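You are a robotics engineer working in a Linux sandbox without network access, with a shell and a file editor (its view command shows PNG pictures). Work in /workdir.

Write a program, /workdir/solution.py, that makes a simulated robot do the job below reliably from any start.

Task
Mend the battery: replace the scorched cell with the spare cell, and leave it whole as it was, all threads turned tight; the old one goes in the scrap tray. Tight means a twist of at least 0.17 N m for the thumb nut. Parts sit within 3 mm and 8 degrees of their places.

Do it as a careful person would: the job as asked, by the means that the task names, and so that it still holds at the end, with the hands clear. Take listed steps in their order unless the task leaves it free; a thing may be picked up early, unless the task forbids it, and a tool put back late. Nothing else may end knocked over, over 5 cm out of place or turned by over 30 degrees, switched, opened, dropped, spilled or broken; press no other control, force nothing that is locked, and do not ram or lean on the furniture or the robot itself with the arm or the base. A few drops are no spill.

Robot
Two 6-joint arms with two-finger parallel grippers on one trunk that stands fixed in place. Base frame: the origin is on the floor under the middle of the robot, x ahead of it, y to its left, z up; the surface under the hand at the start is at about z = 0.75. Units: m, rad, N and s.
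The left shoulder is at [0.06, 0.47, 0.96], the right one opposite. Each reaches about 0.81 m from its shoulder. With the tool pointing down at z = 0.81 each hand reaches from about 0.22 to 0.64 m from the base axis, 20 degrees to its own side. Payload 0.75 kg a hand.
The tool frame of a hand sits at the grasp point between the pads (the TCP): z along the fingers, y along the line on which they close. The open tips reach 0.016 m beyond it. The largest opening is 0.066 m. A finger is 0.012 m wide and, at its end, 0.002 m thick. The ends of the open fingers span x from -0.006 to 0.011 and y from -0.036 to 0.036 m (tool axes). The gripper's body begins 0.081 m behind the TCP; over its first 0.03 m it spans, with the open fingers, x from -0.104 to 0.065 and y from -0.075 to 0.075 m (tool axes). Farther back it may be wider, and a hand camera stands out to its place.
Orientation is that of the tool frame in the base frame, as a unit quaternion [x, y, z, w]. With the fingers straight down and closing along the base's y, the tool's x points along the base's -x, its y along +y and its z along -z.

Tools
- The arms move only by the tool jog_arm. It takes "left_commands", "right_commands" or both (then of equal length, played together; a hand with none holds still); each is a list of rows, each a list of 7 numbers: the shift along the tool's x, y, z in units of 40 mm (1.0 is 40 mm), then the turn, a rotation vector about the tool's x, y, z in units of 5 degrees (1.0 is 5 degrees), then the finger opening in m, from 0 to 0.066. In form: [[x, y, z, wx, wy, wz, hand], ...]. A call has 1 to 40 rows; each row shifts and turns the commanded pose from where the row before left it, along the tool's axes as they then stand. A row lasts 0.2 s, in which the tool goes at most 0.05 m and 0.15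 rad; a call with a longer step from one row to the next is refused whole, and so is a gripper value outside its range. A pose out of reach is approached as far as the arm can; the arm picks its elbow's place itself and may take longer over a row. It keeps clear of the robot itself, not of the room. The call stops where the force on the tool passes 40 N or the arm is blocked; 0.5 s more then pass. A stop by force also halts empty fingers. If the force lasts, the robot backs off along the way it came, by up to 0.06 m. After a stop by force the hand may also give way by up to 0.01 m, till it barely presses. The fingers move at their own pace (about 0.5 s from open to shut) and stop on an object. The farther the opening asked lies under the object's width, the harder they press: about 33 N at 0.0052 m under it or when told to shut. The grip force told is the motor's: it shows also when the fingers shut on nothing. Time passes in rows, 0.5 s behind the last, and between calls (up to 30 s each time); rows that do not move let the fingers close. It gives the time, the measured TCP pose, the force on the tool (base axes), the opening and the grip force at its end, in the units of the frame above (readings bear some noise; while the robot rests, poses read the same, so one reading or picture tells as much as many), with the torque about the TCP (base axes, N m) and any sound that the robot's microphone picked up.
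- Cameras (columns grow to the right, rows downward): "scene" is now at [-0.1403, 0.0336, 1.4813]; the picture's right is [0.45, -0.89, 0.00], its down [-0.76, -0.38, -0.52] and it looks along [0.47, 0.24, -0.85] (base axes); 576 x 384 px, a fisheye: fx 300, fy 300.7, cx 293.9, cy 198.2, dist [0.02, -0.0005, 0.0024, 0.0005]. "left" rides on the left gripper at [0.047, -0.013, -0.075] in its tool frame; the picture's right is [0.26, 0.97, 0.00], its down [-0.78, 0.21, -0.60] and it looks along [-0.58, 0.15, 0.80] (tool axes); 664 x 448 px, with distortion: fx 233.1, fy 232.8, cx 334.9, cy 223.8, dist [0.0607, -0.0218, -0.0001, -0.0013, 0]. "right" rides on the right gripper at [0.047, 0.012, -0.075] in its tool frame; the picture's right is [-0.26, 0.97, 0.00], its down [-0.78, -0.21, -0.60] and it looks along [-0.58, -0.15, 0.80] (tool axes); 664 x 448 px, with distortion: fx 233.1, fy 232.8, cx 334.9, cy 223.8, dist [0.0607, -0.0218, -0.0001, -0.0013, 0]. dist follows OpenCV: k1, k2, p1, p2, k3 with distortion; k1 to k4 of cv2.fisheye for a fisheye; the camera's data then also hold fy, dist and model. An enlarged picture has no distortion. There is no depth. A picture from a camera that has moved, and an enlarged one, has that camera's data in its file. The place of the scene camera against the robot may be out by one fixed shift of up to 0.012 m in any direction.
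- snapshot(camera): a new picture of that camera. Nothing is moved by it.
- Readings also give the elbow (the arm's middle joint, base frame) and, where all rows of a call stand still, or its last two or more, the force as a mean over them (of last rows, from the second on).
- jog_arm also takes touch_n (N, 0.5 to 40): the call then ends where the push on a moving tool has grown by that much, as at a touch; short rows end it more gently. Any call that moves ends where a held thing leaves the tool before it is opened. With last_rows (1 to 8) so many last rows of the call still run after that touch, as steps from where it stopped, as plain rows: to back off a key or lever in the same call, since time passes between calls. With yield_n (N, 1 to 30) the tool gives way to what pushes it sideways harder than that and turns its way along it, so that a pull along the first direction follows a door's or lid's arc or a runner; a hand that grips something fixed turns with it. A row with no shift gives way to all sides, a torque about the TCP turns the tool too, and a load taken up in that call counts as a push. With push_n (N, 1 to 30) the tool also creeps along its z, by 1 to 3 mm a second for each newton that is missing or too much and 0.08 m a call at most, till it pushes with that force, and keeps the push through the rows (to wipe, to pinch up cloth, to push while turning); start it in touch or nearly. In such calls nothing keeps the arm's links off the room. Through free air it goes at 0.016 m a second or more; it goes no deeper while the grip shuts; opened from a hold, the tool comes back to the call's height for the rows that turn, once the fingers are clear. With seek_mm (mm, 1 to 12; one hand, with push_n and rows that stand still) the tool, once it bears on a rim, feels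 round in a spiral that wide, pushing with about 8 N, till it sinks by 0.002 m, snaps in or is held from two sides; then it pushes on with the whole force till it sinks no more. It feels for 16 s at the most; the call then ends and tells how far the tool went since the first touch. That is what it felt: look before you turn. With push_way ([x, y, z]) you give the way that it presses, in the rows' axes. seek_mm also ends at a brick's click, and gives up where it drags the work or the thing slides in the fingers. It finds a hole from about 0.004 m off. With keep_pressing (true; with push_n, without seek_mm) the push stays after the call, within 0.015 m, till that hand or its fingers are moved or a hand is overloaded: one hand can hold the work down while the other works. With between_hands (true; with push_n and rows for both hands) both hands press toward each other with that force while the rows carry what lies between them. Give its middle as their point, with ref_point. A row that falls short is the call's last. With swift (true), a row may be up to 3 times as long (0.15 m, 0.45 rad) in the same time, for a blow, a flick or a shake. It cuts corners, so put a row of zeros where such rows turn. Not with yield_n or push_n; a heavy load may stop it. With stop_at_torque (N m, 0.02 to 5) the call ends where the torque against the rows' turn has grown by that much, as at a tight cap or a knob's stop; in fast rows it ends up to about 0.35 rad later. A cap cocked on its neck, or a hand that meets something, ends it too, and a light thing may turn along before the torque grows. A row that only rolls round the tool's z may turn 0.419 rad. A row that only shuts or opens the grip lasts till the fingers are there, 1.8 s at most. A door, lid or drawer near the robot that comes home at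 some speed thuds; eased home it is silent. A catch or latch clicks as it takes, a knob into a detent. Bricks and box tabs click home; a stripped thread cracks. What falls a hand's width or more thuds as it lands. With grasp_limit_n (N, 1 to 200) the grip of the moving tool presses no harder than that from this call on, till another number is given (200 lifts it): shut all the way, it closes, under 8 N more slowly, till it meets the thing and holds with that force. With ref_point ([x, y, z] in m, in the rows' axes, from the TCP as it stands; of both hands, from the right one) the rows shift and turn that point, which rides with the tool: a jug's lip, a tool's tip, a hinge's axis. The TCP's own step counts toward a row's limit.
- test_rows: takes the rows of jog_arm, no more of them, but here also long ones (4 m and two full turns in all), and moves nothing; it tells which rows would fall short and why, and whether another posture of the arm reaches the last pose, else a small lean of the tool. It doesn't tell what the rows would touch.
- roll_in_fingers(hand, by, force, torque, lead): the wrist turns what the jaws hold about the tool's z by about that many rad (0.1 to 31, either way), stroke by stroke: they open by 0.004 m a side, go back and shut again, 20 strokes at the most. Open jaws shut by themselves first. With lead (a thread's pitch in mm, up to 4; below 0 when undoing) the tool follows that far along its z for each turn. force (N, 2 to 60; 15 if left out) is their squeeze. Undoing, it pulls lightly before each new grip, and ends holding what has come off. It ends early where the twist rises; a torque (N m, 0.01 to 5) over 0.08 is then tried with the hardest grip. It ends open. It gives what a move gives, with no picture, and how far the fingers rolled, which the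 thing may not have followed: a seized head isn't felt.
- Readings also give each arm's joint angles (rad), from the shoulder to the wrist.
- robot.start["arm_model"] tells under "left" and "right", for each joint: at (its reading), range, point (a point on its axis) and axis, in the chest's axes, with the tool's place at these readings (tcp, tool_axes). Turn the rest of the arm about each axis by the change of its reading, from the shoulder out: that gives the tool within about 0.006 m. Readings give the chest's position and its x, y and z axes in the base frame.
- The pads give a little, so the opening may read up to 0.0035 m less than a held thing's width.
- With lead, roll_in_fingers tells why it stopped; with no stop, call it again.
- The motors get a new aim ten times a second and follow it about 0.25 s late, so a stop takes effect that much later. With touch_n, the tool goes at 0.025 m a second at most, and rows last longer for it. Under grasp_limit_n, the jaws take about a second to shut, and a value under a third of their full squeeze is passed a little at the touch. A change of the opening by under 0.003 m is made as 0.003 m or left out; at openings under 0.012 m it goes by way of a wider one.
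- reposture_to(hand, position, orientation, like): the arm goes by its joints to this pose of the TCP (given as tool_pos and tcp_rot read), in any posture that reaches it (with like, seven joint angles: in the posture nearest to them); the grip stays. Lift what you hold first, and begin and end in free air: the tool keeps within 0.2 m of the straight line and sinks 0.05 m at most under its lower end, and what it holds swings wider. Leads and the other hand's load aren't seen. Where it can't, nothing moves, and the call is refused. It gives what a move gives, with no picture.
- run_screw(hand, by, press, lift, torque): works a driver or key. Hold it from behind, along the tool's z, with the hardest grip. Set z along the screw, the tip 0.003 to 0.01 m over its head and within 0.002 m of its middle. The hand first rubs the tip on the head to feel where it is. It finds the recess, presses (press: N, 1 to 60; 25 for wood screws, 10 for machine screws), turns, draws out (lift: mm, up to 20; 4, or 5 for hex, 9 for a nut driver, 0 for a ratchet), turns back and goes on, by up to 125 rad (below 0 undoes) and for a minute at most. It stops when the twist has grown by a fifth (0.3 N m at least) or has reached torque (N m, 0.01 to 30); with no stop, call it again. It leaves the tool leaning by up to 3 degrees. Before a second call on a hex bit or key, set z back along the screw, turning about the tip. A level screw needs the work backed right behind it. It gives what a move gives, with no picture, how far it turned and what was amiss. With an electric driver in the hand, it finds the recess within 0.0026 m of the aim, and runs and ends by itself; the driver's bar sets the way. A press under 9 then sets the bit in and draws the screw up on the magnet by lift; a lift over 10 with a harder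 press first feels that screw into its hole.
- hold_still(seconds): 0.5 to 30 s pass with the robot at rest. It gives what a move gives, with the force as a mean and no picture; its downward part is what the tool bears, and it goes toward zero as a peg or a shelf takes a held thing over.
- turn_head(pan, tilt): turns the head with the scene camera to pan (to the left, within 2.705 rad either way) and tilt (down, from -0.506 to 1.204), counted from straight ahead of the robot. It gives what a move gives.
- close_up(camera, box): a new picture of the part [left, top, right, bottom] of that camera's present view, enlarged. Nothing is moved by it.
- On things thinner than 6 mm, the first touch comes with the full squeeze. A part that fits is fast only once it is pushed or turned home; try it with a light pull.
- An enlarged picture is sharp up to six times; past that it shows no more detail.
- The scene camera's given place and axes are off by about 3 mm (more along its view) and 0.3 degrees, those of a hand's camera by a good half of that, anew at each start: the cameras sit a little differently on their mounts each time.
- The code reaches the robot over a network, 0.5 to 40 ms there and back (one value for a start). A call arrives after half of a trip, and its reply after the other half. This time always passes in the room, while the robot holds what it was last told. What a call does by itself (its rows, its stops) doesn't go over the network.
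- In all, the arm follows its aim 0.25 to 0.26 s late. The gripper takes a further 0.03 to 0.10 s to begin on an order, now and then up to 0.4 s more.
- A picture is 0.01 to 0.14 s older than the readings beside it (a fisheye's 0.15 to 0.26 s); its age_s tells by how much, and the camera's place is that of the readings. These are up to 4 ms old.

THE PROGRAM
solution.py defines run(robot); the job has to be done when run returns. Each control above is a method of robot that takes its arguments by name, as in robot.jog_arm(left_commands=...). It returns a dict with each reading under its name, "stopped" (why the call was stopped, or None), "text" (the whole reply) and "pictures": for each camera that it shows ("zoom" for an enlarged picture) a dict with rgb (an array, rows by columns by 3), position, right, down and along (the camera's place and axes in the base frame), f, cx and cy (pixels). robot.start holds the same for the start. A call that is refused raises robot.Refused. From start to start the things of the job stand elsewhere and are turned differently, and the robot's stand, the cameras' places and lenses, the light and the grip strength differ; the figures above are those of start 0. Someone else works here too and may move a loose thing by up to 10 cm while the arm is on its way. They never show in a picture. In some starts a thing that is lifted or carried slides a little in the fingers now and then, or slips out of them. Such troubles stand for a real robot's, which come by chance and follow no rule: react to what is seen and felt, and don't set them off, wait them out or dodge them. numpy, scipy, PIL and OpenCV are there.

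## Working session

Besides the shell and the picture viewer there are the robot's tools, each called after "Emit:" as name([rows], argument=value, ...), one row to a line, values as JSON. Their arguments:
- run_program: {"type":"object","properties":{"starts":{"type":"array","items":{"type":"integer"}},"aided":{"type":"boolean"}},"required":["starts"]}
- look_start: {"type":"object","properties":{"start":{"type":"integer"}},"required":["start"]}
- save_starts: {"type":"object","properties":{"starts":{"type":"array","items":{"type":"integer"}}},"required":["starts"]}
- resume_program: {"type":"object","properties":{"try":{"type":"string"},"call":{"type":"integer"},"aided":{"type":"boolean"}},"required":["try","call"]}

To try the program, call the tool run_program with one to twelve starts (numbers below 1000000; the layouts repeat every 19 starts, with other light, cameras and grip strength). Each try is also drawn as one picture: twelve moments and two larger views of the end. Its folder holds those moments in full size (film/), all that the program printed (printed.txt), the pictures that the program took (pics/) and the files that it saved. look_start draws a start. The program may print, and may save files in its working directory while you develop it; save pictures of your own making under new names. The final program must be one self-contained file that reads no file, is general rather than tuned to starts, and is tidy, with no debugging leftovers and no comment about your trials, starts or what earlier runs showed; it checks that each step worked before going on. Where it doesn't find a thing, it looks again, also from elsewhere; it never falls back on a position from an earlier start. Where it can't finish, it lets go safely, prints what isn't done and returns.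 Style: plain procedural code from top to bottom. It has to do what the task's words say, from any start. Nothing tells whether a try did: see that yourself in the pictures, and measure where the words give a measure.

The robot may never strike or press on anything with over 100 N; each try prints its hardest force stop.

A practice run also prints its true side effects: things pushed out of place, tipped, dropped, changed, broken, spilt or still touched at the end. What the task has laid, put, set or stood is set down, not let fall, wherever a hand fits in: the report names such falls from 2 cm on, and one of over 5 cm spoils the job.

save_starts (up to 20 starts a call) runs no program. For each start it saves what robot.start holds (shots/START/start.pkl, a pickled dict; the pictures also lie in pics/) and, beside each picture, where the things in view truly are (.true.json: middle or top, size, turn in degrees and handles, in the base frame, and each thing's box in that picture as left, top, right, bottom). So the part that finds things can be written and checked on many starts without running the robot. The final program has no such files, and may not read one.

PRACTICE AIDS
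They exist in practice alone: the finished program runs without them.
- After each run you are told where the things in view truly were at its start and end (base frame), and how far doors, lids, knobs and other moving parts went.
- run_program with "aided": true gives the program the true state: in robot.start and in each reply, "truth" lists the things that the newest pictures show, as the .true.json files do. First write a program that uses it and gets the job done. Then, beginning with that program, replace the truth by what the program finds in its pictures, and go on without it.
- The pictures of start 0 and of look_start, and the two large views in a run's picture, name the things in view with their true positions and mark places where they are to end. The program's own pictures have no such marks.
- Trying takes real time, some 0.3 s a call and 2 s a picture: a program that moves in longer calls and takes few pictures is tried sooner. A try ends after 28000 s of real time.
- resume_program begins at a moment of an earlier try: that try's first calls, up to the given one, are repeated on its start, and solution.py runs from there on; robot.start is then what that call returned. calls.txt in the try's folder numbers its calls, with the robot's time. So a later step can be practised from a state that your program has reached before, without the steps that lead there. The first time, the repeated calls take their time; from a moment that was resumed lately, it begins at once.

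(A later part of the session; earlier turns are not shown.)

```bash
cd /workdir && wc -l src/*.py dev/*.py && cat src/a_base.py src/b_shapes.py
```

```text
   101 src/a_base.py
    69 src/b_shapes.py
   225 src/c_fit.py
   153 src/d_arm.py
   114 src/e_room.py
   168 src/f_see.py
   166 src/g_survey.py
   119 src/h_plan.py
   147 src/i_handle.py
   113 src/j_nuts.py
    66 src/k_job.py
   113 dev/arm.py
     5 dev/build.py
   846 dev/core.py
   128 dev/dbg.py
    68 dev/dims.py
    52 dev/dry.py
    23 dev/errfit.py
   120 dev/ex.py
    47 dev/fing.py
    28 dev/fr.py
   121 dev/lib.py
     8 dev/ov.py
    17 dev/q.py
    21 dev/refit.py
    11 dev/rel.py
    20 dev/sol_job.py
    62 dev/t1.py
   301 dev/vis.py
  3432 total
"""Mends the battery pack: swaps its scorched cell for the spare one and closes the pack again.

The program keeps a model of the things (WORLD) and lays it over the pictures, edge on edge.
That tells where each thing is, and where a hand truly is, which its readings only roughly do.
"""
import cv2
import numpy as np
from scipy.spatial.transform import Rotation

A = np.array
MM = 0.001
DEG = np.pi / 180
UP = A([0.0, 0.0, 1.0])

WORLD = {}  # name -> pose "T", "shape" and, if it rides on another thing or a hand, "on"
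ARMS = {}  # side -> commanded pose and opening, and what is known of that arm's errors
NOW = {}  # the robot and its latest readings


class Mishap(Exception):
    """A step did not go as planned, so the things have to be looked at anew."""


# ---------------------------------------------------------------- poses

def unit(v):
    return v / np.maximum(np.linalg.norm(v, axis=-1, keepdims=True), 1e-12)


def turn(vector):
    return Rotation.from_rotvec(np.asarray(vector, float)).as_matrix()


def turn_of(R):
    return Rotation.from_matrix(R).as_rotvec()


def about_y(angle):
    return A([[np.cos(angle), 0, np.sin(angle)], [0, 1, 0], [-np.sin(angle), 0, np.cos(angle)]])


def about_z(angle):
    return A([[np.cos(angle), -np.sin(angle), 0], [np.sin(angle), np.cos(angle), 0], [0, 0, 1]])


def pose(p=(0, 0, 0), R=np.eye(3)):
    T = np.eye(4)
    T[:3, :3], T[:3, 3] = R, p
    return T


NOWHERE = pose([0, 0, 9])


def inv(T):
    return pose(-T[:3, :3].T @ T[:3, 3], T[:3, :3].T)


def carry(T, X):
    return np.asarray(X, float) @ T[:3, :3].T + T[:3, 3]


def nudge(T, d):
    """T shifted by d[:3] and turned about its own origin by d[3:], both in base axes."""
    return pose(T[:3, 3] + d[:3], turn(d[3:]) @ T[:3, :3])


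def between(T0, T1):
    return np.r_[T1[:3, 3] - T0[:3, 3], turn_of(T1[:3, :3] @ T0[:3, :3].T)]


def above(T, height):
    return pose(T[:3, 3] + height * UP, T[:3, :3])


def heading(v):
    return np.arctan2(v[1], v[0])


def at(name):
    return WORLD[name]["T"]


def family(name):
    """The thing and all that it rides on."""
    return [name] + (family(WORLD[name]["on"]) if WORLD[name].get("on") else [])


def riders(name):
    return [other for other in WORLD if name in family(other)]


def place(name, T):
    """Gives a thing a new pose in the model, and takes along what rides on it."""
    shift = T @ inv(at(name))
    for other in riders(name):
        moved = shift @ at(other)
        u, _, v = np.linalg.svd(moved[:3, :3])
        WORLD[other]["T"] = pose(moved[:3, 3], u @ v)


# ---------------------------------------------------------------- shapes of the things (mm)

def prism(colour, hx, hy, z0, z1, r=0.0, x=0.0, y=0.0, edges="tbs"):
    """An upright block with rounded corners. edges: whether its top, bottom and sides are sought."""
    steps = 8 if r >= 3 else 4 if r else 0
    ring = []
    for k, (sx, sy) in enumerate([(1, 1), (-1, 1), (-1, -1), (1, -1)]):
        for a in np.linspace(0, np.pi / 2, steps + 1) + k * np.pi / 2:
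            ring.append([x + sx * (hx - r) + r * np.cos(a), y + sy * (hy - r) + r * np.sin(a)])
    ring = A(ring) * MM
    ring = ring[np.linalg.norm(np.roll(ring, -1, 0) - ring, axis=1) > 1e-6]
    side = np.roll(ring, -1, 0) - ring
    length = np.linalg.norm(side, axis=1)
    along = np.c_[unit(side), np.zeros(len(ring))]
    normals = np.r_[np.cross(along, UP), [UP, -UP]]
    ends = np.cumsum(length)
    count = int(ends[-1] / np.clip(ends[-1] / 48, 1 * MM, 4 * MM))
    way = (np.arange(count) + 0.5) * ends[-1] / count
    k = np.searchsorted(ends, way)
    rim = ring[k] + along[k, :2] * (way - ends[k] + length[k])[:, None]
    levels = [z for z, name in ((z1, "t"), (z0, "b")) if name in edges]
    return dict(colour=colour, ring=ring, normals=normals, z=(z0 * MM, z1 * MM), r=r * MM, sides="s" in edges,
                limits=np.r_[np.sum(normals[:-2, :2] * ring, 1), z1 * MM, -z0 * MM],
                middle=A([x, y, (z0 + z1) / 2]) * MM, half=A([hx, hy, (z1 - z0) / 2]) * MM,
                points=np.concatenate([np.zeros((0, 3))] + [np.c_[rim, np.full(count, z * MM)] for z in levels]),
                tangents=np.tile(along[k], (len(levels), 1)))


def disc(colour, r, z0, z1, x=0.0, y=0.0, edges="tbs"):
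    return prism(colour, r, r, z0, z1, r, x, y, edges)


TABLE_TOP, MAT_TOP = 0.75, 0.756
SLOTS = (57, 19, -19, -57)
POSTS = (88, -88)
CELLS = ("first cell", "second cell", "third cell", "fourth cell")
NUTS = {"nut on the red post": POSTS[0], "nut on the black post": POSTS[1]}
SLOT_FLOOR, SLOT_TOP, POST_TOP, COVER_TOP, STUD_TOP = 10, 37.9, 75, 85, 91
CELL_LENGTH, CELL_RADIUS = 65, 9

MAT = [prism("teal", 74.8, 199.8, -6, 0, 2), disc("black", 14, 0, 14, -10, 165),
       disc("hole", 10, 14, 14.05, -10, 165, edges="")]
# The sides of the holder's steel plate mirror the mat.
HOLDER = [prism("teal", 41.4, 109.4, 0, 7.6, edges=""), prism("any", 41.4, 109.4, 7.6, 7.7, edges="t"),
          prism("blue", 20, 97.9, 7.7, SLOT_TOP, 3, edges="ts"),
          disc("red", 6.9, SLOT_TOP, POST_TOP, y=POSTS[0]), disc("black", 6.9, SLOT_TOP, POST_TOP, y=POSTS[1])]
HOLDER += [disc("hole", 3, POST_TOP, STUD_TOP, y=y, edges="") for y in POSTS]
HOLDER += [prism(("red", "black")[k % 2], 0.05, 15, 18, 33.8, x=-20.05, y=y) for k, y in enumerate(SLOTS)]
BOARD = [prism("green", 15, 98, 0, 2), prism("yellow", 7.9, 12.7, 2, 22.1)]
BOARD += [disc("any", 2.6, 22.1, 22.15, y=y, edges="t") for y in (6, -6)]
BOARD += [prism("any", 7, 1.25, 22.1, 22.15, y=y, edges="t") for y in (11.6, -11.6)]
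COVER = [prism("blue", 21.9, 100.8, 0.2, 7.9, 4), prism("black", 9.5, 14.6, 7.9, 7.95, edges="t")]
NUT = [disc("black", 8.5, 0, 4), disc("black", 12.36, 4, 12.9)]
TRAY = [prism("red", 62, 42, 0, 4, 6, edges="")]
TRAY += [prism("red", 58, 1.5, 4, 28, y=y, edges="t") for y in (43.5, -43.5)]
TRAY += [prism("red", 1.5, 38, 4, 28, x=x, edges="t") for x in (63.5, -63.5)]
TRAY += [disc("hole", 6, 4, 28, x, y, edges="") for x in (59, -59) for y in (39, -39)]
# What the hands keep out of, seen from the mat: the leaflet beyond its end and the bench gear behind it.
SURROUNDINGS = [prism("any", 160, 250, -6, 270, x=10, y=-469), prism("any", 150, 700, -6, 90, x=350)]


def cell_shape(scorched=False):
    """A cell about its middle, with its plus end towards z."""
    body, band, top, button = ("black", "black", "any", "white") if scorched else ("green", "red", "red", "any")
    return [disc(body, CELL_RADIUS, -31.9, 26.2), disc(band, CELL_RADIUS, 26.2, 31.5),
            disc(top, CELL_RADIUS, 31.5, 31.9, edges="t"), disc(button, 4.2, 31.9, 32.5, edges="t"),
            disc("any", CELL_RADIUS, -32.5, -31.9, edges="b")]
```

```bash
cd /workdir && cat src/c_fit.py src/d_arm.py
```

```text
# ---------------------------------------------------------------- laying the model over a picture

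COLOURS = ["any", "blue", "teal", "green", "yellow", "red", "black", "white"]


def ramp(v, low, high):
    return np.clip((v - low) / (high - low), 0, 1)


def colour_maps(rgb):
    """How much each pixel looks like each of COLOURS, from 0 to 1."""
    hue, sat, val = cv2.split(cv2.cvtColor(rgb / np.float32(255), cv2.COLOR_RGB2HSV))
    sat = sat * val / (val + 0.04)

    def near(middle, full, none):
        return ramp(np.abs((hue - middle + 180) % 360 - 180), none, full)

    return np.stack([0 * hue,
                     near(217, 16, 28) * ramp(sat, 0.35, 0.55),
                     near(167, 13, 22) * ramp(sat, 0.17, 0.28),
                     near(126, 22, 34) * ramp(sat, 0.25, 0.4),
                     near(52, 12, 22) * ramp(sat, 0.4, 0.6),
                     near(2, 14, 26) * ramp(sat, 0.3, 0.5) * ramp(val, 0.12, 0.22),
                     ramp(val, 0.42, 0.3) * ramp(sat * val, 0.13, 0.07),
                     ramp(val, 0.35, 0.5) * ramp(sat, 0.3, 0.18)], -1)


def pixels(view, C):
    """Pixels of points given in the camera's frame."""
    depth = np.maximum(C[..., 2], 1e-4)
    x, y = C[..., 0] / depth, C[..., 1] / depth
    r2 = x * x + y * y
    if view.get("model") == "fisheye":
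        r = np.sqrt(r2) + 1e-12
        a = np.arctan(r)
        s = a * (1 + sum(k * a ** (2 * i + 2) for i, k in enumerate(view["dist"]))) / r
        x, y = x * s, y * s
    elif view.get("model") == "radial":
        k1, k2, p1, p2, k3 = view["dist"]
        r2 = np.minimum(r2, 3.3)
        s = 1 + k1 * r2 + k2 * r2 ** 2 + k3 * r2 ** 3
        x, y = x * s + 2 * p1 * x * y + p2 * (r2 + 2 * x * x), y * s + p1 * (r2 + 2 * y * y) + 2 * p2 * x * y
    return np.stack([view["f"] * x + view["cx"], view.get("fy", view["f"]) * y + view["cy"]], -1)


def camera_pose(view):
    return at(view["node"]) @ view["mount"]


def project(view, X):
    return pixels(view, carry(inv(camera_pose(view)), X))


def cast(names, eye, rays):
    """What the rays meet first: its distance, its colour and its number among all pieces."""
    depth = np.full(len(rays), 9.0)
    colour = np.zeros(len(rays), int)
    which = np.full(len(rays), -1)
    number = -1
    for name in names:
        back = inv(at(name))
        o, d = carry(back, eye), rays @ back[:3, :3].T
        for piece in WORLD[name]["shape"]:
            number += 1
            to = piece["middle"] - o
            near = np.flatnonzero(to @ to - (d @ to) ** 2 < piece["half"] @ piece["half"])
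            slope = d[near] @ piece["normals"].T + 1e-12
            s = (piece["limits"] - piece["normals"] @ o) / slope
            first = np.where(slope < 0, s, -9).max(1)
            hit = (first < np.where(slope > 0, s, 9).min(1)) & (first > 0) & (first < depth[near])
            depth[near[hit]] = first[hit]
            colour[near[hit]] = COLOURS.index(piece["colour"]) if piece["colour"] in COLOURS else -1
            which[near[hit]] = number
    return depth, colour, which


def edge_points(view, used):
    """Points on the edges of the used things that this view should show, with the colours beside them."""
    names = [n for n in WORLD if WORLD[n].get("shape")]
    C = camera_pose(view)
    eye = C[:3, 3]
    X, along, owner, own = [np.zeros((0, 3))], [np.zeros((0, 3))], [], []
    number = -1
    for name in names:
        T = at(name)
        o = carry(inv(T), eye)
        for piece in WORLD[name]["shape"]:
            number += 1
            if name not in used:
                continue
            points, tangents = piece["points"], piece["tangents"]
            if piece["sides"]:
                facing = piece["normals"][:-2] @ o > piece["limits"][:-2]
                z0, z1 = piece["z"]
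                count = max(2, int((z1 - z0) / (2 * MM)))
                heights = z0 + (np.arange(count) + 0.5) * (z1 - z0) / count
                for corner in piece["ring"][facing != np.roll(facing, 1)]:
                    points = np.r_[points, np.c_[np.tile(corner, (count, 1)), heights]]
                    tangents = np.r_[tangents, np.tile(UP, (count, 1))]
            X.append(carry(T, points))
            along.append(tangents @ T[:3, :3].T)
            owner += [name] * len(points)
            own += [number] * len(points)
    X, along, owner, own = np.concatenate(X), np.concatenate(along), A(owner), A(own)
    local = carry(inv(C), X)
    u = pixels(view, local)
    height, width = view["rgb"].shape[:2]
    keep = (local[:, 2] > 0.01) & (u.min(1) > 4) & (u[:, 0] < width - 5) & (u[:, 1] < height - 5)
    keep &= np.linalg.norm(np.cross(unit(X - eye), along), axis=1) > 0.2
    if "free" in view:
        keep[keep] = view["free"][u[keep, 1].astype(int), u[keep, 0].astype(int)] > 0
    X, along, owner, own, u = X[keep], along[keep], owner[keep], own[keep], u[keep]
    far = np.linalg.norm(X - eye, axis=1)
    across = unit(np.cross(X - eye, along))
    scale = np.linalg.norm(project(view, X + 1e-4 * across) - u, axis=1) / 1e-4
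    grain = np.maximum(1, scale * 0.3 * MM)
    aside = across * (np.sqrt(grain) / scale)[:, None]
    rays = np.concatenate([unit(X + k * aside - eye) for k in (-2.5, -0.4, 0.4, 2.5)])
    depth, colour, which = (v.reshape(4, -1) for v in cast(names, eye, rays))
    keep = (colour[0] == colour[1]) & (colour[2] == colour[3]) & (colour[1] != colour[2]) & (colour.min(0) >= 0)
    keep &= ((which[1] == own) | (which[2] == own)) & (np.maximum(depth[1], depth[2]) > far - 2 * MM)
    keep &= (which[1] == own) | (depth[1] > far - 2 * MM)
    keep &= (which[2] == own) | (depth[2] > far - 2 * MM)
    return dict(X=X[keep], along=along[keep], across=across[keep], owner=owner[keep], own=own[keep],
                before=colour[1, keep], after=colour[2, keep], grain=grain[keep])


def find_edges(view, marks, reach):
    """Looks for each edge point within reach steps across its edge; gives the lines found."""
    X = marks["X"]
    u = project(view, X)
    t = unit(project(view, X + 1e-4 * marks["along"]) - u)
    n = np.c_[-t[:, 1], t[:, 0]]
    n *= np.sign(np.sum(n * (project(view, X + 1e-4 * marks["across"]) - u), 1))[:, None]
    if not len(X):
        return dict(marks, u=u, n=n, found=np.zeros(0, bool))
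    pace = np.sqrt(marks["grain"])[:, None]
    steps = np.arange(-reach - 4, reach + 5)
    grid = u[:, None] + steps[None, :, None] * (pace * n)[:, None]
    strip = sum(cv2.remap(view["rgb"], np.float32(grid + k * (pace * t)[:, None]), None, cv2.INTER_LINEAR,
                          borderMode=cv2.BORDER_REPLICATE) for k in (-1, 0, 1)) / 3
    maps, rows, size = colour_maps(strip), np.arange(len(X)), 2 * reach + 1

    def sides(values):
        return [sum(values[:, k + j:k + j + size] for j in range(3)) / 3 for k in (1, 5)]

    lead = maps[rows, :, marks["before"]] - maps[rows, :, marks["after"]]
    score = np.subtract(*sides(lead)) / ((marks["before"] > 0).astype(float) + (marks["after"] > 0))[:, None]
    # A colour in deep shade passes for black too; there the darker side is the black one.
    black = COLOURS.index("black")
    darker = -np.subtract(*sides(np.log(strip.max(-1) + 10)))
    for colour, blackness, sign in zip((marks["before"], marks["after"]), sides(maps[..., black]), (1, -1)):
        score = np.maximum(score, (colour == black)[:, None] * blackness * 0.9 * np.tanh(4 * sign * darker))
    best = np.argmax(score - 0.25 * np.abs(steps[4:-4]) / max(reach, 4), 1)
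    found = score[rows, best] > 0.5
    for _ in range(2):
        part = strip[rows[:, None], best[:, None] + np.arange(1, 8)]
        first, last = part[:, :2].mean(1), part[:, -2:].mean(1)
        contrast = np.sum((last - first) ** 2, 1) + 1e-6
        share = np.sum((part[:, 1:-1] - first[:, None]) * (last - first)[:, None], 2) / contrast[:, None]
        fine = np.clip(2.5 - share.sum(1), -2, 2)
        shift = best - reach + fine
        best = np.clip(np.round(best + fine).astype(int), 0, size - 1)
    return dict(marks, u=u + shift[:, None] * pace * n, n=n, found=found & (contrast > 10 ** 2))


def slopes(view, lines, free):
    """How far each edge point misses its line, in grains, and how that changes as the free things move."""
    X = np.zeros((len(lines["owner"]), 3))
    for name in set(lines["owner"]):
        mine = lines["owner"] == name
        X[mine] = carry(at(name), lines["local"][mine])
    u, n = project(view, X), lines["n"] / lines["grain"][:, None]
    miss = np.sum((u - lines["u"]) * n, 1)
    g = np.stack([np.sum((project(view, X + 1e-5 * e) - u) * n, 1) / 1e-5 for e in np.eye(3)], 1)
    J = np.zeros((len(X), 6 * len(free)))
    for k, name in enumerate(free):
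        sign = np.isin(lines["owner"], riders(name)) - float(name in family(view["node"]))
        J[:, 6 * k:6 * k + 6] = sign[:, None] * np.c_[g, np.cross(X - at(name)[:3, 3], g)]
    return miss, J


def fit(views, used, free, reaches=(12, 6, 3, 3)):
    """Moves the free things till the edges of the used ones lie where the views show them.

    free gives each one's spread: three in mm and three in degrees, in the axes of what carries it.
    Gives, for each used thing, how many of its edge points were found in place and how many were sought."""
    def carrier(name):
        return at(WORLD[name]["on"]) if WORLD[name].get("on") else np.eye(4)

    first = {name: inv(carrier(name)) @ at(name) for name in free}
    for reach in reaches:
        every = []
        for view in views:
            lines = find_edges(view, edge_points(view, used), reach)
            lines["local"] = np.zeros_like(lines["X"])
            for name in set(lines["owner"]):
                mine = lines["owner"] == name
                lines["local"][mine] = carry(inv(at(name)), lines["X"][mine])
            every.append(lines)
        for width in np.geomspace(reach, max(reach / 5, 0.7), 5):
            H, b = np.zeros((6 * len(free),) * 2), np.zeros(6 * len(free))
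            for view, lines in zip(views, every):
                lines["miss"], J = slopes(view, lines, free)
                w = lines["found"] / (1 + (lines["miss"] / width) ** 2) ** 2 / max(1, width) ** 2
                H += J.T @ (J * w[:, None])
                b -= J.T @ (w * lines["miss"])
            for k, (name, spread) in enumerate(free.items()):
                T0 = carrier(name) @ first[name]
                axes = np.kron(np.eye(2), carrier(name)[:3, :3])
                W = axes @ np.diag((A(spread) * np.repeat([MM, DEG], 3)) ** -2.0) @ axes.T
                H[6 * k:6 * k + 6, 6 * k:6 * k + 6] += W
                b[6 * k:6 * k + 6] -= W @ between(T0, at(name))
            step = np.linalg.solve(H, b).reshape(-1, 6)
            for name, d in sorted(zip(free, step), key=lambda item: -len(family(item[0]))):
                place(name, nudge(at(name), d))
    tally = {}
    for name in used:
        good = sum(np.sum((l["owner"] == name) & l["found"] & (np.abs(l["miss"]) < 1.2)) for l in every)
        tally[name] = (int(good), int(sum(np.sum(l["owner"] == name) for l in every)))
    for view, lines in zip(views, every):
        view["lines"] = lines
    return tally


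# ---------------------------------------------------------------- the arms

SIDES = ("right", "left")
OTHER = {"right": "left", "left": "right"}
SHOULDER = {"left": A([0.06, 0.47, 0.96]), "right": A([0.06, -0.47, 0.96])}
UPPER_ARM, FOREARM, HAND = 0.30594, 0.3, 0.1997
LOWEST = A([-120, -40, 34, -125, 16, -169]) * DEG
HIGHEST = A([120, 76, 150, 125, 119, 169]) * DEG
OPEN = 0.066
YAWS = np.arange(-180, 180, 15) * DEG


def tool(point, yaw, tilt=0.0, pad=(0, 0, 0)):
    """The hand over a point, with pad (mm, its own axes) on it. It leans towards yaw, its camera's far side."""
    R = about_z(yaw) @ about_y(np.pi + tilt)
    return pose(point - R @ pad * MM, R)


def forward(side, q):
    upper = about_z(q[0]) @ about_y(q[1])
    fore = upper @ about_y(q[2])
    R = fore @ about_z(q[3]) @ about_y(q[4]) @ about_z(q[5])
    return pose(SHOULDER[side] + UPPER_ARM * upper[:, 2] + FOREARM * fore[:, 2] + HAND * R[:, 2], R)


def joints(side, T):
    w = T[:3, 3] - HAND * T[:3, 2] - SHOULDER[side]
    elbow = np.arccos(np.clip((w @ w - UPPER_ARM ** 2 - FOREARM ** 2) / (2 * UPPER_ARM * FOREARM), -1, 1))
    lean = np.arctan2(np.hypot(*w[:2]), w[2]) - np.arctan2(np.sin(elbow), UPPER_ARM / FOREARM + np.cos(elbow))
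    M = (about_z(heading(w)) @ about_y(lean + elbow)).T @ T[:3, :3]
    return A([heading(w), lean, elbow, heading(M[:, 2]), np.arccos(min(M[2, 2], 1)), np.arctan2(M[2, 1], -M[2, 0])])


def true_pose(side, q):
    """Where the hand truly is at these joint readings."""
    return nudge(forward(side, q + ARMS[side]["offsets"]), ARMS[side]["error"])


def joints_for(side, T):
    """The joint readings at which the hand truly is at T."""
    return joints(side, nudge(T, -ARMS[side]["error"])) - ARMS[side]["offsets"]


def in_reach(side, T):
    q = joints_for(side, T)
    return np.all((LOWEST < q) & (q < HIGHEST))


def reading(side):
    return pose(NOW[side + "_tool_pos"], Rotation.from_quat(NOW[side + "_tcp_rot"]).as_matrix())


def note(reply):
    NOW.update(reply)
    for side in SIDES:
        place(side, true_pose(side, joints(side, reading(side))))


def calibrate(side):
    """Takes the hand's pose in the model as true, and finds the joint offsets that best explain all such poses."""
    arm, q = ARMS[side], joints(side, reading(side))
    slope = A([between(reading(side), forward(side, q + 1e-6 * e)) / 1e-6 for e in np.eye(6)]).T
    equations = np.c_[slope, np.eye(6, 3), between(reading(side), at(side))]
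    arm["seen"][tuple(np.round(q / (20 * DEG)))] = equations / np.repeat([1 * MM, 0.3 * DEG], 3)[:, None]
    every = np.concatenate([*arm["seen"].values(), np.eye(9, 10) / np.repeat([2 * DEG, 8 * MM], [6, 3])[:, None]])
    arm["offsets"] = np.linalg.lstsq(every[:, :9], every[:, 9], rcond=None)[0][:6]
    arm["error"] = between(forward(side, q + arm["offsets"]), at(side))


def lag(side, q, way):
    """How far each joint stays from its command while it turns in the given way: sag and friction."""
    out = UPPER_ARM * np.sin(q[1]) + FOREARM * np.sin(q[1] + q[2])
    friction = A([0.13, 0.35 + 1.75 * out, 0.3, 0.1, 0.17, 0.1])
    return ARMS[side]["bias"] + (A([0, 3 * out - 0.85, 0, 0, 0, 0]) - way * friction) * DEG


def play(side, rows, **options):
    """Plays rows and one at rest. Tells whether they ran to their end."""
    rows = [[*map(float, row), float(ARMS[side]["gap"])] for row in rows + [np.zeros(6)]]
    for first in range(0, len(rows), 40):
        note(NOW["robot"].jog_arm(**{side + "_commands": rows[first:first + 40]}, **options))
        if NOW["stopped"]:
            ARMS[side]["aim"] = reading(side)
            return False
    return True


def rows_to(side, q, way):
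    """The rows that bring the joints to q when they turn in the given way."""
    T0, T = ARMS[side]["aim"], forward(side, q - lag(side, q, way))
    ARMS[side]["aim"] = T
    shift, spin = T[:3, 3] - T0[:3, 3], turn_of(T0[:3, :3].T @ T[:3, :3])
    count = int(max(np.linalg.norm(shift) / 0.048, np.linalg.norm(spin) / 0.147)) + 1
    return [np.r_[shift @ T0[:3, :3] @ turn(spin * k / count) / 0.04, spin / (5 * DEG)] / count for k in range(count)]


def line(side, q0, q1, pace):
    """Joint angles along the straight line from q0 to q1, the wrist rolling within its range."""
    T0, T1 = forward(side, q0), forward(side, q1)
    shift, spin = T1[:3, 3] - T0[:3, 3], np.cross(T0[:3, 2], T1[:3, 2])
    spin = unit(spin) * np.arctan2(np.linalg.norm(spin), T0[:3, 2] @ T1[:3, 2])
    count = int(max(np.linalg.norm(shift) / pace, np.hypot(np.linalg.norm(spin), q1[5] - q0[5]) / 0.125)) + 1
    return [np.r_[joints(side, pose(T0[:3, 3] + s * shift, turn(s * spin) @ T0[:3, :3]))[:5],
                  q0[5] + s * (q1[5] - q0[5])] for s in np.arange(1, count + 1) / count]


def path(side, goals, pace):
    steps = [joints(side, reading(side))]
    for goal in goals:
        steps += line(side, steps[-1], joints_for(side, goal), pace)
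    return steps


def move(side, *goals, pace=0.025, touching=False, **options):
    """Takes the hand through the goals, making up for the joints' lag, which it learns in free air."""
    steps = path(side, goals, pace)
    rows, way = [], np.zeros(6)
    for before, q in zip(steps, steps[1:]):
        way = np.clip(way + (q - before) / (0.1 * DEG), -1, 1)
        rows += rows_to(side, q, way)
    done = play(side, rows, **options)
    if done and not touching:
        ARMS[side]["bias"] += np.clip(0.4 * (joints(side, reading(side)) - steps[-1]), -0.5 * DEG, 0.5 * DEG)
    return done


def settle(side, T, across=0.7, along=1.5, tries=6):
    """Moves to T till the hand is within so many mm of it, across and along the upright."""
    for _ in range(tries):
        miss = between(at(side), T)
        if np.hypot(*miss[:2]) < across * MM and abs(miss[2]) < along * MM and np.linalg.norm(miss[3:]) < 0.8 * DEG:
            break
        move(side, T, pace=0.01)


def rest(side, down=0.0):
    """Takes the strain off the joints, so that they stay where they are or only lean down by so much."""
    play(side, rows_to(side, joints_for(side, above(at(side), -down)), 0))


def roll(side, angle, step=0.41, **options):
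    """Rolls the hand, which points down, about itself: anticlockwise from above."""
    count = int(abs(angle) / step) + 1
    ARMS[side]["aim"] = ARMS[side]["aim"] @ pose(R=about_z(-angle))
    return play(side, [A([0, 0, 0, 0, 0, -angle / count / (5 * DEG)])] * count, **options)


def grip(side, gap):
    ARMS[side]["gap"] = gap
    play(side, [])
    return NOW[side + "_finger_gap"]
```

```bash
cd /workdir && cat src/e_room.py src/f_see.py src/g_survey.py
```

```text
# ---------------------------------------------------------------- keeping clear

# Cross sections (z, x from, x to, y from, y to) in mm: a finger from its inner face, and the parts of the body.
FINGER = [(16, -3, 10, 0, 3), (-8, -10, 15, 0, 13), (-25, -16, 25, 0, 22), (-45, -20, 31, 0, 27), (-81, -20, 25, 0, 27)]
BODY = [[(-81, -35, 35, -75, 75), (-112, -35, 35, -75, 75)], [(-81, -104, 65, -28, 28), (-140, -104, 40, -28, 28)],
        [(-63, 35, 60, -25, 25), (-81, 35, 60, -25, 25)], [(-112, -40, 40, -40, 40), (-230, -40, 40, -40, 40)]]
MARGINS = A([[-80, -25, 0], [12, 9, 4]]) * MM  # the room that the hand needs, by the place along it


def skin(sections, spacing):
    """Points on the surface through these cross sections."""
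    points = []
    for first, last in zip(A(sections, float), A(sections[1:], float)):
        for z, x0, x1, y0, y1 in np.linspace(first, last, int(abs(last[0] - first[0]) / spacing) + 2):
            xs, ys = (np.linspace(a, b, int((b - a) / spacing) + 2) for a, b in ((x0, x1), (y0, y1)))
            points += [(x, y, z) for x in xs for y in ys if z == sections[0][0] or x in (x0, x1) or y in (y0, y1)]
    return A(points) * MM


FINGER_SKIN = skin(FINGER, 9)
BODY_SKIN = np.concatenate([skin(part, 18) for part in BODY])


def fingers(gap):
    one = FINGER_SKIN + [0, gap / 2, 0]
    return np.r_[one, one * [1, -1, 1]]


def outline(name):
    """Points on a thing and on what rides on it, in its own frame."""
    points = [np.zeros((0, 3))]
    for other in riders(name):
        for piece in WORLD[other].get("shape", []):
            rim = piece["points"][::2, :2]
            heights = np.linspace(*piece["z"], int(piece["half"][2] / (5 * MM)) + 2)
            points += [carry(inv(at(name)) @ at(other), np.c_[rim, np.full(len(rim), z)]) for z in heights]
    return np.concatenate(points)


def distance(X, skip=()):
    """How near each point comes to the things that stand about or to the space under them."""
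    nearest = np.full(len(X), 1.0)
    low, high = X.min(0), X.max(0)
    for name, thing in WORLD.items():
        if name in skip or family(name)[-1] in SIDES:
            continue
        for piece in thing.get("shape", []) + thing.get("solid", []):
            middle = carry(thing["T"], piece["middle"])
            if piece["half"].min() < 0.1 * MM or \
                    np.linalg.norm(middle - np.clip(middle, low, high)) > np.linalg.norm(piece["half"]) + 0.04:
                continue
            out = np.abs((X - middle) @ thing["T"][:3, :3]) - piece["half"]
            if abs(thing["T"][2, 2]) > 0.99:
                out[X[:, 2] < middle[2], 2] = 0
            flat = np.linalg.norm(np.maximum(out[:, :2] + piece["r"], 0), axis=1) - piece["r"]
            nearest = np.minimum(nearest, np.hypot(np.maximum(flat, 0), np.maximum(out[:, 2], 0)))
    return nearest


def room(X, skip=()):
    return min(distance(X, skip).min(), X[:, 2].min() - TABLE_TOP)


def crowding(side, T, gap, skip=()):
    """How hemmed in the hand is at T, the things to skip aside; infinite if it has no room or does not reach."""
    if not in_reach(side, T) or joints_for(side, above(T, 0.04))[2] < 22 * DEG:
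        return np.inf
    points = np.r_[BODY_SKIN, fingers(gap)]
    X = carry(above(T, 0.003), points)
    spare = np.minimum(distance(X, skip), X[:, 2] - TABLE_TOP) - np.interp(points[:, 2], *MARGINS)
    return 0.005 / (spare[points[:, 2] < -0.01].min() + 0.002) if spare.min() > 0 else np.inf


def strain(side, T):
    """How awkward a pose is for an arm: a leaning hand, a stretched elbow, a straight or twisted wrist."""
    q = joints_for(side, T)
    if not np.all((LOWEST < q) & (q < HIGHEST)):
        return np.inf
    return (np.arccos(min(-T[2, 2], 1)) / (30 * DEG) + max(0, 55 - q[2] / DEG) / 15 + max(0, 30 - q[4] / DEG) / 15
            + (q[3] ** 2 + q[5] ** 2) / 6)


def travel(side, goal):
    """Takes the hand up, over and down to the goal, no higher than it and its load need."""
    X = np.r_[BODY_SKIN, fingers(NOW[side + "_finger_gap"]), fingers(ARMS[side]["gap"]), outline(side)]
    for height in np.arange(0, 0.32, 0.02):
        level = min(at(side)[2, 3], goal[2, 3]) + height
        tops = [pose([*T[:2, 3], max(level, T[2, 3])], T[:3, :3]) for T in (at(side), goal)]
        tops = [drawn_in(side, T) for T in tops]
        steps = line(side, joints_for(side, tops[0]), joints_for(side, tops[1]), 0.015)
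        if all(room(carry(true_pose(side, q), X)) > 0.018 for q in steps):
            if not move(side, tops[0], tops[0], tops[1], tops[1], goal):
                raise Mishap(f"the {side} arm was stopped on its way: {NOW['stopped']}")
            return
    raise RuntimeError(f"the {side} hand has no free way")


def drawn_in(side, T):
    """T, brought towards the shoulder if the arm would be stretched out there."""
    while joints_for(side, T)[2] < 22 * DEG:
        T = pose(T[:3, 3] + 0.005 * unit((SHOULDER[side] - T[:3, 3]) * [1, 1, 0]), T[:3, :3])
    return T


def parked(side, swing=35 * DEG):
    yaw = swing if side == "right" else -swing
    return tool(SHOULDER[side] + about_z(yaw) @ [0.24, 0, 0.13], yaw)


def park(side):
    if np.linalg.norm(at(side)[:3, 3] - parked(side)[:3, 3]) > 0.03:
        travel(side, parked(side))


# ---------------------------------------------------------------- looking

# Corners of a finger's rubber face (mm, from its inner side), and the edges between them that show clearly.
FINGER_CORNERS = A([[8.63, 0.6, 16.91], [-1.3, 0.22, 15.95], [-17.34, 4.46, -30], [13.6, 11.61, -8]])
FINGER_EDGES = [(0, 1, 0.15, 0.85, 8), (1, 2, 0.05, 0.95, 20), (0, 3, 0.1, 0.95, 20)]

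# How far a pose may be off: three spreads in mm and three in degrees.
ON_A_SURFACE = [5, 5, 0.01, 0.01, 0.01, 5]
LYING = [5, 5, 1.5, 2, 2, 5]
IN_THE_PACK = [0.3, 0.3, 1, 0.3, 0.3, 0.3]
IN_HAND = [2, 0.5, 2, 1.5, 4, 1.5]
HAND_SPREAD = [6, 6, 6, 3, 3, 3]
SCENE_SPREAD = [0.01, 0.01, 8, 0.2, 0.2, 0.01]
FAR, NEAR, CLOSE = (32, 24, 12, 6, 3, 3), (14, 7, 3, 3), (6, 3, 3)

PLAN_STEP = 0.002
PLAN = np.stack(np.meshgrid(np.arange(0.1, 0.8, PLAN_STEP), np.arange(-0.55, 0.65, PLAN_STEP), indexing="ij"), -1)


def white_balance(rgb):
    light = rgb.reshape(-1, 3)[::7] + 1.0
    grey = light[(light.min(1) > 0.72 * light.max(1)) & (light.max(1) > 110) & (light.max(1) < 245)]
    if len(grey) < 200:
        return np.ones(3, np.float32)
    return np.float32([1.03, 1, 0.97] / np.median(grey / grey.mean(1, keepdims=True), 0))


def beside_fingers(view, gap):
    """The part of a hand camera's picture that its fingers leave free."""
    free = np.ones(view["rgb"].shape[:2], np.uint8)
    for sign in (-1, 1):
        for pair in zip(FINGER, FINGER[1:]):
            X = (skin(pair, 9) + [0, gap / 2 - 0.5 * MM, 1.5 * MM]) * [1, sign, 1]
            C = carry(inv(view["mount"]), X)
            u = np.clip(pixels(view, C[C[:, 2] > 0.005]), -20000, 20000)
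            cv2.fillConvexPoly(free, cv2.convexHull(u.astype(np.int32)), 0)
    return free


def true_mount(view, gap):
    """Where a hand camera sits on its hand, from where it shows the fingers' edges."""
    X, along = [], []
    for sign in (1, -1):
        corners = (FINGER_CORNERS * MM + [0, gap / 2, 0]) * [1, sign, 1]
        for a, b, first, last, count in FINGER_EDGES:
            X += [corners[a] + s * (corners[b] - corners[a]) for s in np.linspace(first, last, count)]
            along += [unit(corners[b] - corners[a])] * count
    X, along = A(X), A(along)
    inside = np.c_[np.full(len(X), 0.003), np.sign(X[:, 1]) * (gap / 2 + 0.004), np.full(len(X), -0.005)]
    across = unit(np.cross(X - view["mount"][:3, 3], along))
    across *= np.sign(np.sum(across * (X - inside), 1))[:, None]
    marks = dict(X=X, local=X, along=along, across=across, owner=np.full(len(X), "fingers"),
                 before=np.full(len(X), COLOURS.index("black")), after=np.zeros(len(X), int), grain=np.ones(len(X)))
    WORLD.update(lens=dict(T=view["mount"]), fingers=dict(T=pose()))
    loose = dict(view, node="lens", mount=pose())
    W = np.diag(np.repeat([1.5 * MM, 0.15 * DEG], 3) ** -2.0)
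    for reach in (14, 8, 3, 3):
        lines = find_edges(loose, marks, reach)
        for width in np.geomspace(reach, 0.4, 6):
            miss, J = slopes(loose, lines, ["lens"])
            w = 4 * lines["found"] / (1 + (miss / width) ** 2) ** 2
            pull = J.T @ (w * miss) + W @ between(view["mount"], at("lens"))
            place("lens", nudge(at("lens"), -np.linalg.solve(J.T @ (J * w[:, None]) + W, pull)))
    del WORLD["fingers"]
    return WORLD.pop("lens")["T"]


def as_view(camera, view):
    axes = Rotation.from_matrix(A([view["right"], view["down"], view["along"]], float).T).as_matrix()
    gain = NOW.setdefault(camera + " balance", white_balance(view["rgb"]))
    view = dict(view, node=camera, rgb=view["rgb"] * gain)
    if camera == "scene":
        WORLD.setdefault("scene", dict(T=pose(view["position"])))
        return dict(view, mount=pose(R=axes))
    arm, gap = ARMS[camera], NOW[camera + "_finger_gap"]
    if arm["mount"] is None:
        arm["mount"] = true_mount(dict(view, mount=inv(reading(camera)) @ pose(view["position"], axes)), gap)
    view["mount"] = arm["mount"]
    view["free"] = beside_fingers(view, gap)
    return view


def picture(camera):
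    NOW[camera + " view"] = as_view(camera, NOW["robot"].snapshot(camera=camera)["pictures"][camera])
    return NOW[camera + " view"]


def close_up(camera, X, half):
    """An enlarged picture round the point X, of at least so many metres each way."""
    view = NOW[camera + " view"]
    height, width = view["rgb"].shape[:2]
    ways = camera_pose(view)[:3, :2].T * half
    size = np.abs(project(view, X + ways) - project(view, X - ways)).max() / 2
    size = np.clip(size, 32, height / 2 - 1) * A([1 if camera == "scene" else width / height, 1])
    middle = np.clip(project(view, X), size, [width, height] - size)
    box = [int(b) for b in (*(middle - size), *(middle + size))]
    return as_view(camera, NOW["robot"].close_up(camera=camera, box=box)["pictures"]["zoom"])


def things():
    return [name for name in WORLD if WORLD[name].get("shape")]


def shown(count, least=12):
    """Whether enough of a thing's edges were found where the model has them."""
    return count[0] >= max(least, 0.6 * count[1])


def spread(name):
    on = WORLD[name]["on"]
    if on:
        return IN_HAND if on in SIDES else IN_THE_PACK
    return LYING if abs(at(name)[2, 2]) < 0.7 else ON_A_SURFACE


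def look(side, free=None, zoom=(), reaches=NEAR):
    """Corrects the poses of the hand, of the loose things in view and of the free ones by the hand's camera.

    zoom gives points to enlarge. Tells for each thing how many edge points were found, and how many sought."""
    views = [picture(side)]
    roots = [family(name)[-1] for name in edge_points(views[0], things())["owner"]]
    loose = {name: spread(name) for name in things() if name != "mat" and roots.count(name) > 40}
    free = {side: HAND_SPREAD, **loose, **(free or {})}
    tally = fit(views, things(), free, reaches)
    if len(zoom):
        views += [close_up(side, X, 0.025) for X in zoom]
        tally = fit(views, things(), free, (6, 3, 3))
    calibrate(side)
    return tally


def from_above(view, z):
    """The picture laid on the plan of the table at the height z, and the points of that plan."""
    X = np.dstack([PLAN, np.full(PLAN.shape[:2], z)])
    return cv2.remap(view["rgb"], np.float32(project(view, X)), None, cv2.INTER_LINEAR, borderValue=(-1, -1, -1)), X


def patches(view, colour, z, areas, but=()):
    """Middles and directions of the patches of a colour that no known thing explains, the largest first."""
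    rgb, X = from_above(view, z)
    mask = (colour_maps(np.maximum(rgb, 0))[..., COLOURS.index(colour)] > 0.5) & (rgb[..., 0] >= 0)
    eye = camera_pose(view)[:3, 3]
    known = cast([name for name in things() if name not in but], eye, unit(X[mask] - eye))[1]
    mask[mask] = known != COLOURS.index(colour)
    mask = cv2.morphologyEx(np.uint8(mask), cv2.MORPH_OPEN, np.ones((2, 2)), anchor=(0, 0))
    count, labels = cv2.connectedComponents(cv2.dilate(mask, np.ones((max(3, int(areas[0] ** 0.5 / 8)),) * 2)))
    found = []
    for k in range(1, count):
        points = PLAN[(labels == k) & (mask > 0)]
        area = len(points) * PLAN_STEP ** 2 / MM ** 2
        if areas[0] < area < areas[1]:
            middle, size, angle = cv2.minAreaRect(np.float32(points))
            found.append((area, A([*middle, z]), angle * DEG + (size[0] < size[1]) * np.pi / 2))
    return [item[1:] for item in sorted(found, key=lambda item: -item[0])]


def best_guess(views, name, guesses, reaches=FAR):
    """Tries the guessed poses of a thing on the pictures and keeps the best. Tells whether that one is shown."""
    results = [(-np.inf, at(name), (0, 0))]
    for T in guesses:
        place(name, T)
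        count = np.sum(list(fit(views, riders(name), {name: spread(name)}, reaches).values()), 0)
        results.append((3 * count[0] - 2 * count[1], at(name), count))
    _, T, count = max(results, key=lambda result: result[0])
    place(name, T if shown(count) else NOWHERE)
    return shown(count)


# ---------------------------------------------------------------- finding the things

# The colour by which each kind of thing is sought, the height at which it shows, and its area there (mm2).
SIGNS = {"mat": ("teal", MAT_TOP, (15000, 80000)), "holder": ("blue", 0.81, (2500, 30000)),
         "tray": ("red", 0.77, (5000, 20000)), "lid": ("blue", 0.765, (3000, 14000)),
         "nut": ("black", 0.765, (200, 1100)), "cell": (None, 0.762, (150, 2500))}


def surface(p):
    """The height of what a thing at p rests on."""
    for name in ("tray", "mat"):
        if name in WORLD:
            floor = WORLD[name]["shape"][0]
            if np.all(np.abs(carry(inv(at(name)), p)[:2]) < floor["half"][:2]):
                return at(name)[2, 3] + floor["z"][1]
    return TABLE_TOP


def resting(p, direction=0.0, height=0.0, lean=0.0):
    return pose([p[0], p[1], surface([*p[:2], 0]) + height * MM], about_z(direction) @ about_y(lean))


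def standing(p, lean=0.0):
    return resting(p, 0, CELL_LENGTH / 2, lean)


def lying(p, direction):
    return resting(p, direction, CELL_RADIUS, np.pi / 2)


def guesses(name, view, middle, direction):
    """The poses in which a thing might make a patch with this middle and direction."""
    kind = WORLD[name]["kind"]
    both = (direction, direction + np.pi)
    across = heading(np.sign(np.sin(direction)) * A([np.sin(direction), -np.cos(direction)]))
    if kind == "cell":
        eye = camera_pose(view)[:3, 3]
        foot = middle + (eye - middle) * 0.022 / (eye - middle)[2]
        return [standing(foot), standing(foot, np.pi)] + [lying(middle, way) for way in both]
    if kind == "mat":
        return [pose(middle, about_z(way + np.pi / 2)) for way in both]
    if kind == "tray":
        return [pose([*middle[:2], TABLE_TOP], about_z(direction))]
    return [resting(middle, across + flip) for flip in ((0, np.pi) if kind == "lid" else (0,))]


def search(view, name):
    """Tries the patches in a picture that might be the thing. Tells whether one is."""
    colour, height, areas = SIGNS[WORLD[name]["kind"]]
    found = patches(view, colour or WORLD[name]["shape"][0]["colour"], height, areas, but=riders(name))
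    for middle, direction in found[:6]:
        views = [view if areas[1] > 5000 else close_up(view["node"], middle, 0.07)]
        if best_guess(views, name, guesses(name, view, middle, direction)):
            return True
    return False


def overview():
    for side in SIDES:
        park(side)
    picture("scene")
    return close_up("scene", carry(at("mat"), [0, 0.11, 0]), 0.37)


def look_over(side, x, y):
    """Looks down from high over a point of the mat, if that hand gets there."""
    point = carry(at("mat"), [x, y, 0.2])
    T = min((tool(point, yaw, tilt) for yaw in YAWS for tilt in (0, -30 * DEG)), key=lambda T: strain(side, T))
    if crowding(side, T, OPEN) == np.inf:
        return False
    park(OTHER[side])
    travel(side, T)
    return shown(look(side, reaches=FAR)["mat"])


def outlooks():
    """Pictures of the work place, each from another side."""
    yield overview()
    for side in SIDES:
        for x, y in ((-0.05, 0), (0.1, 0), (-0.05, 0.25), (0.1, 0.25)):
            if not riders(side)[1:] and look_over(side, x, y):
                yield NOW[side + " view"]


def find(name, view=None):
    WORLD[name]["on"] = None
    place(name, NOWHERE)
    if not (view and search(view, name)) and not any(search(view, name) for view in outlooks()):
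        raise RuntimeError(f"the {name} was not found")


def map_free_space(view):
    """Notes for each point of the plan how far the bare mat or the bare table reaches round it."""
    rgb, X = from_above(view, MAT_TOP)
    out = (np.abs(carry(inv(at("mat")), X))[..., :2] - MAT[0]["half"][:2]).max(-1)
    mat = (colour_maps(np.maximum(rgb, 0))[..., COLOURS.index("teal")] > 0.5) & (out < 0)
    shade = rgb / np.median(rgb[(out > 0.01) & (out < 0.04)], 0)
    table = (np.ptp(shade, axis=-1) < 0.12) & (np.abs(shade.mean(-1) - 1) < 0.25) & (out > 0) & (out < 0.2)
    NOW["free"] = PLAN_STEP * sum(cv2.distanceTransform(np.uint8(bare), cv2.DIST_L2, 5) for bare in (mat, table))


def survey():
    """Checks that the loose things are where they were, and searches for those that are not."""
    view = overview()
    map_free_space(view)
    loose = [name for name in things() if not WORLD[name]["on"]]
    lost = [name for name in loose if not best_guess([view], name, [at(name)], NEAR)]
    for name in lost:
        find(name, view)


def add(name, kind, shape, on=None, T=None):
    WORLD[name] = dict(kind=kind, shape=shape, on=on, T=at(on) @ T if on else NOWHERE)


def in_pack(y, z, lean=0.0):
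    return pose(A([0, y, z]) * MM, about_y(lean))


def in_slot(k):
    """A cell in a slot, from the red post on; plus and minus point up by turns, as the labels say."""
    return in_pack(SLOTS[k], SLOT_FLOOR + CELL_LENGTH / 2, np.pi * (k % 2))


def begin(robot):
    """Takes both hands up and aside, out of the scene camera's way."""
    NOW.update(robot.start, robot=robot)
    for side in SIDES:
        WORLD[side] = dict(T=reading(side))
        ARMS[side] = dict(aim=reading(side), gap=OPEN, mount=None, seen={},
                          offsets=np.zeros(6), error=np.zeros(6), bias=np.zeros(6))
    for side in SIDES:
        high = pose([*at(side)[:2, 3], parked(side)[2, 3]], at(side)[:3, :3])
        move(side, drawn_in(side, high), parked(side))


def find_all():
    add("mat", "mat", MAT)
    for pan in (0.0, 0.5, -0.5):
        note(NOW["robot"].turn_head(pan=pan, tilt=0.95))
        WORLD.pop("scene", None)
        if search(picture("scene"), "mat"):
            break
    else:
        raise RuntimeError("the mat was not found")
    view = overview()
    fit([view], ["mat"], {"mat": ON_A_SURFACE, "scene": SCENE_SPREAD})
    WORLD["surroundings"] = dict(T=at("mat"), solid=SURROUNDINGS)
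    add("holder", "holder", HOLDER)
    for k, name in enumerate(CELLS):
        add(name, "cell", cell_shape(), "holder", in_slot(k))
    add("board", "lid", BOARD, "holder", in_pack(0, POST_TOP))
    add("cover", "cover", COVER, "board", in_pack(0, 2))
    for name, y in NUTS.items():
        add(name, "nut", NUT, "holder", in_pack(y, COVER_TOP))
    add("tray", "tray", TRAY)
    add("spare cell", "cell", cell_shape())
    for name in ("holder", "tray", "spare cell"):
        find(name, view)
    map_free_space(view)
    NOW["home"] = at("holder")
    for side, y in (("left", 0.12), ("right", -0.03)):
        if not any(look_over(side, x, y) for x in (-0.05, -0.1, 0.0)):
            raise RuntimeError(f"the {side} hand's camera does not find the mat")
```

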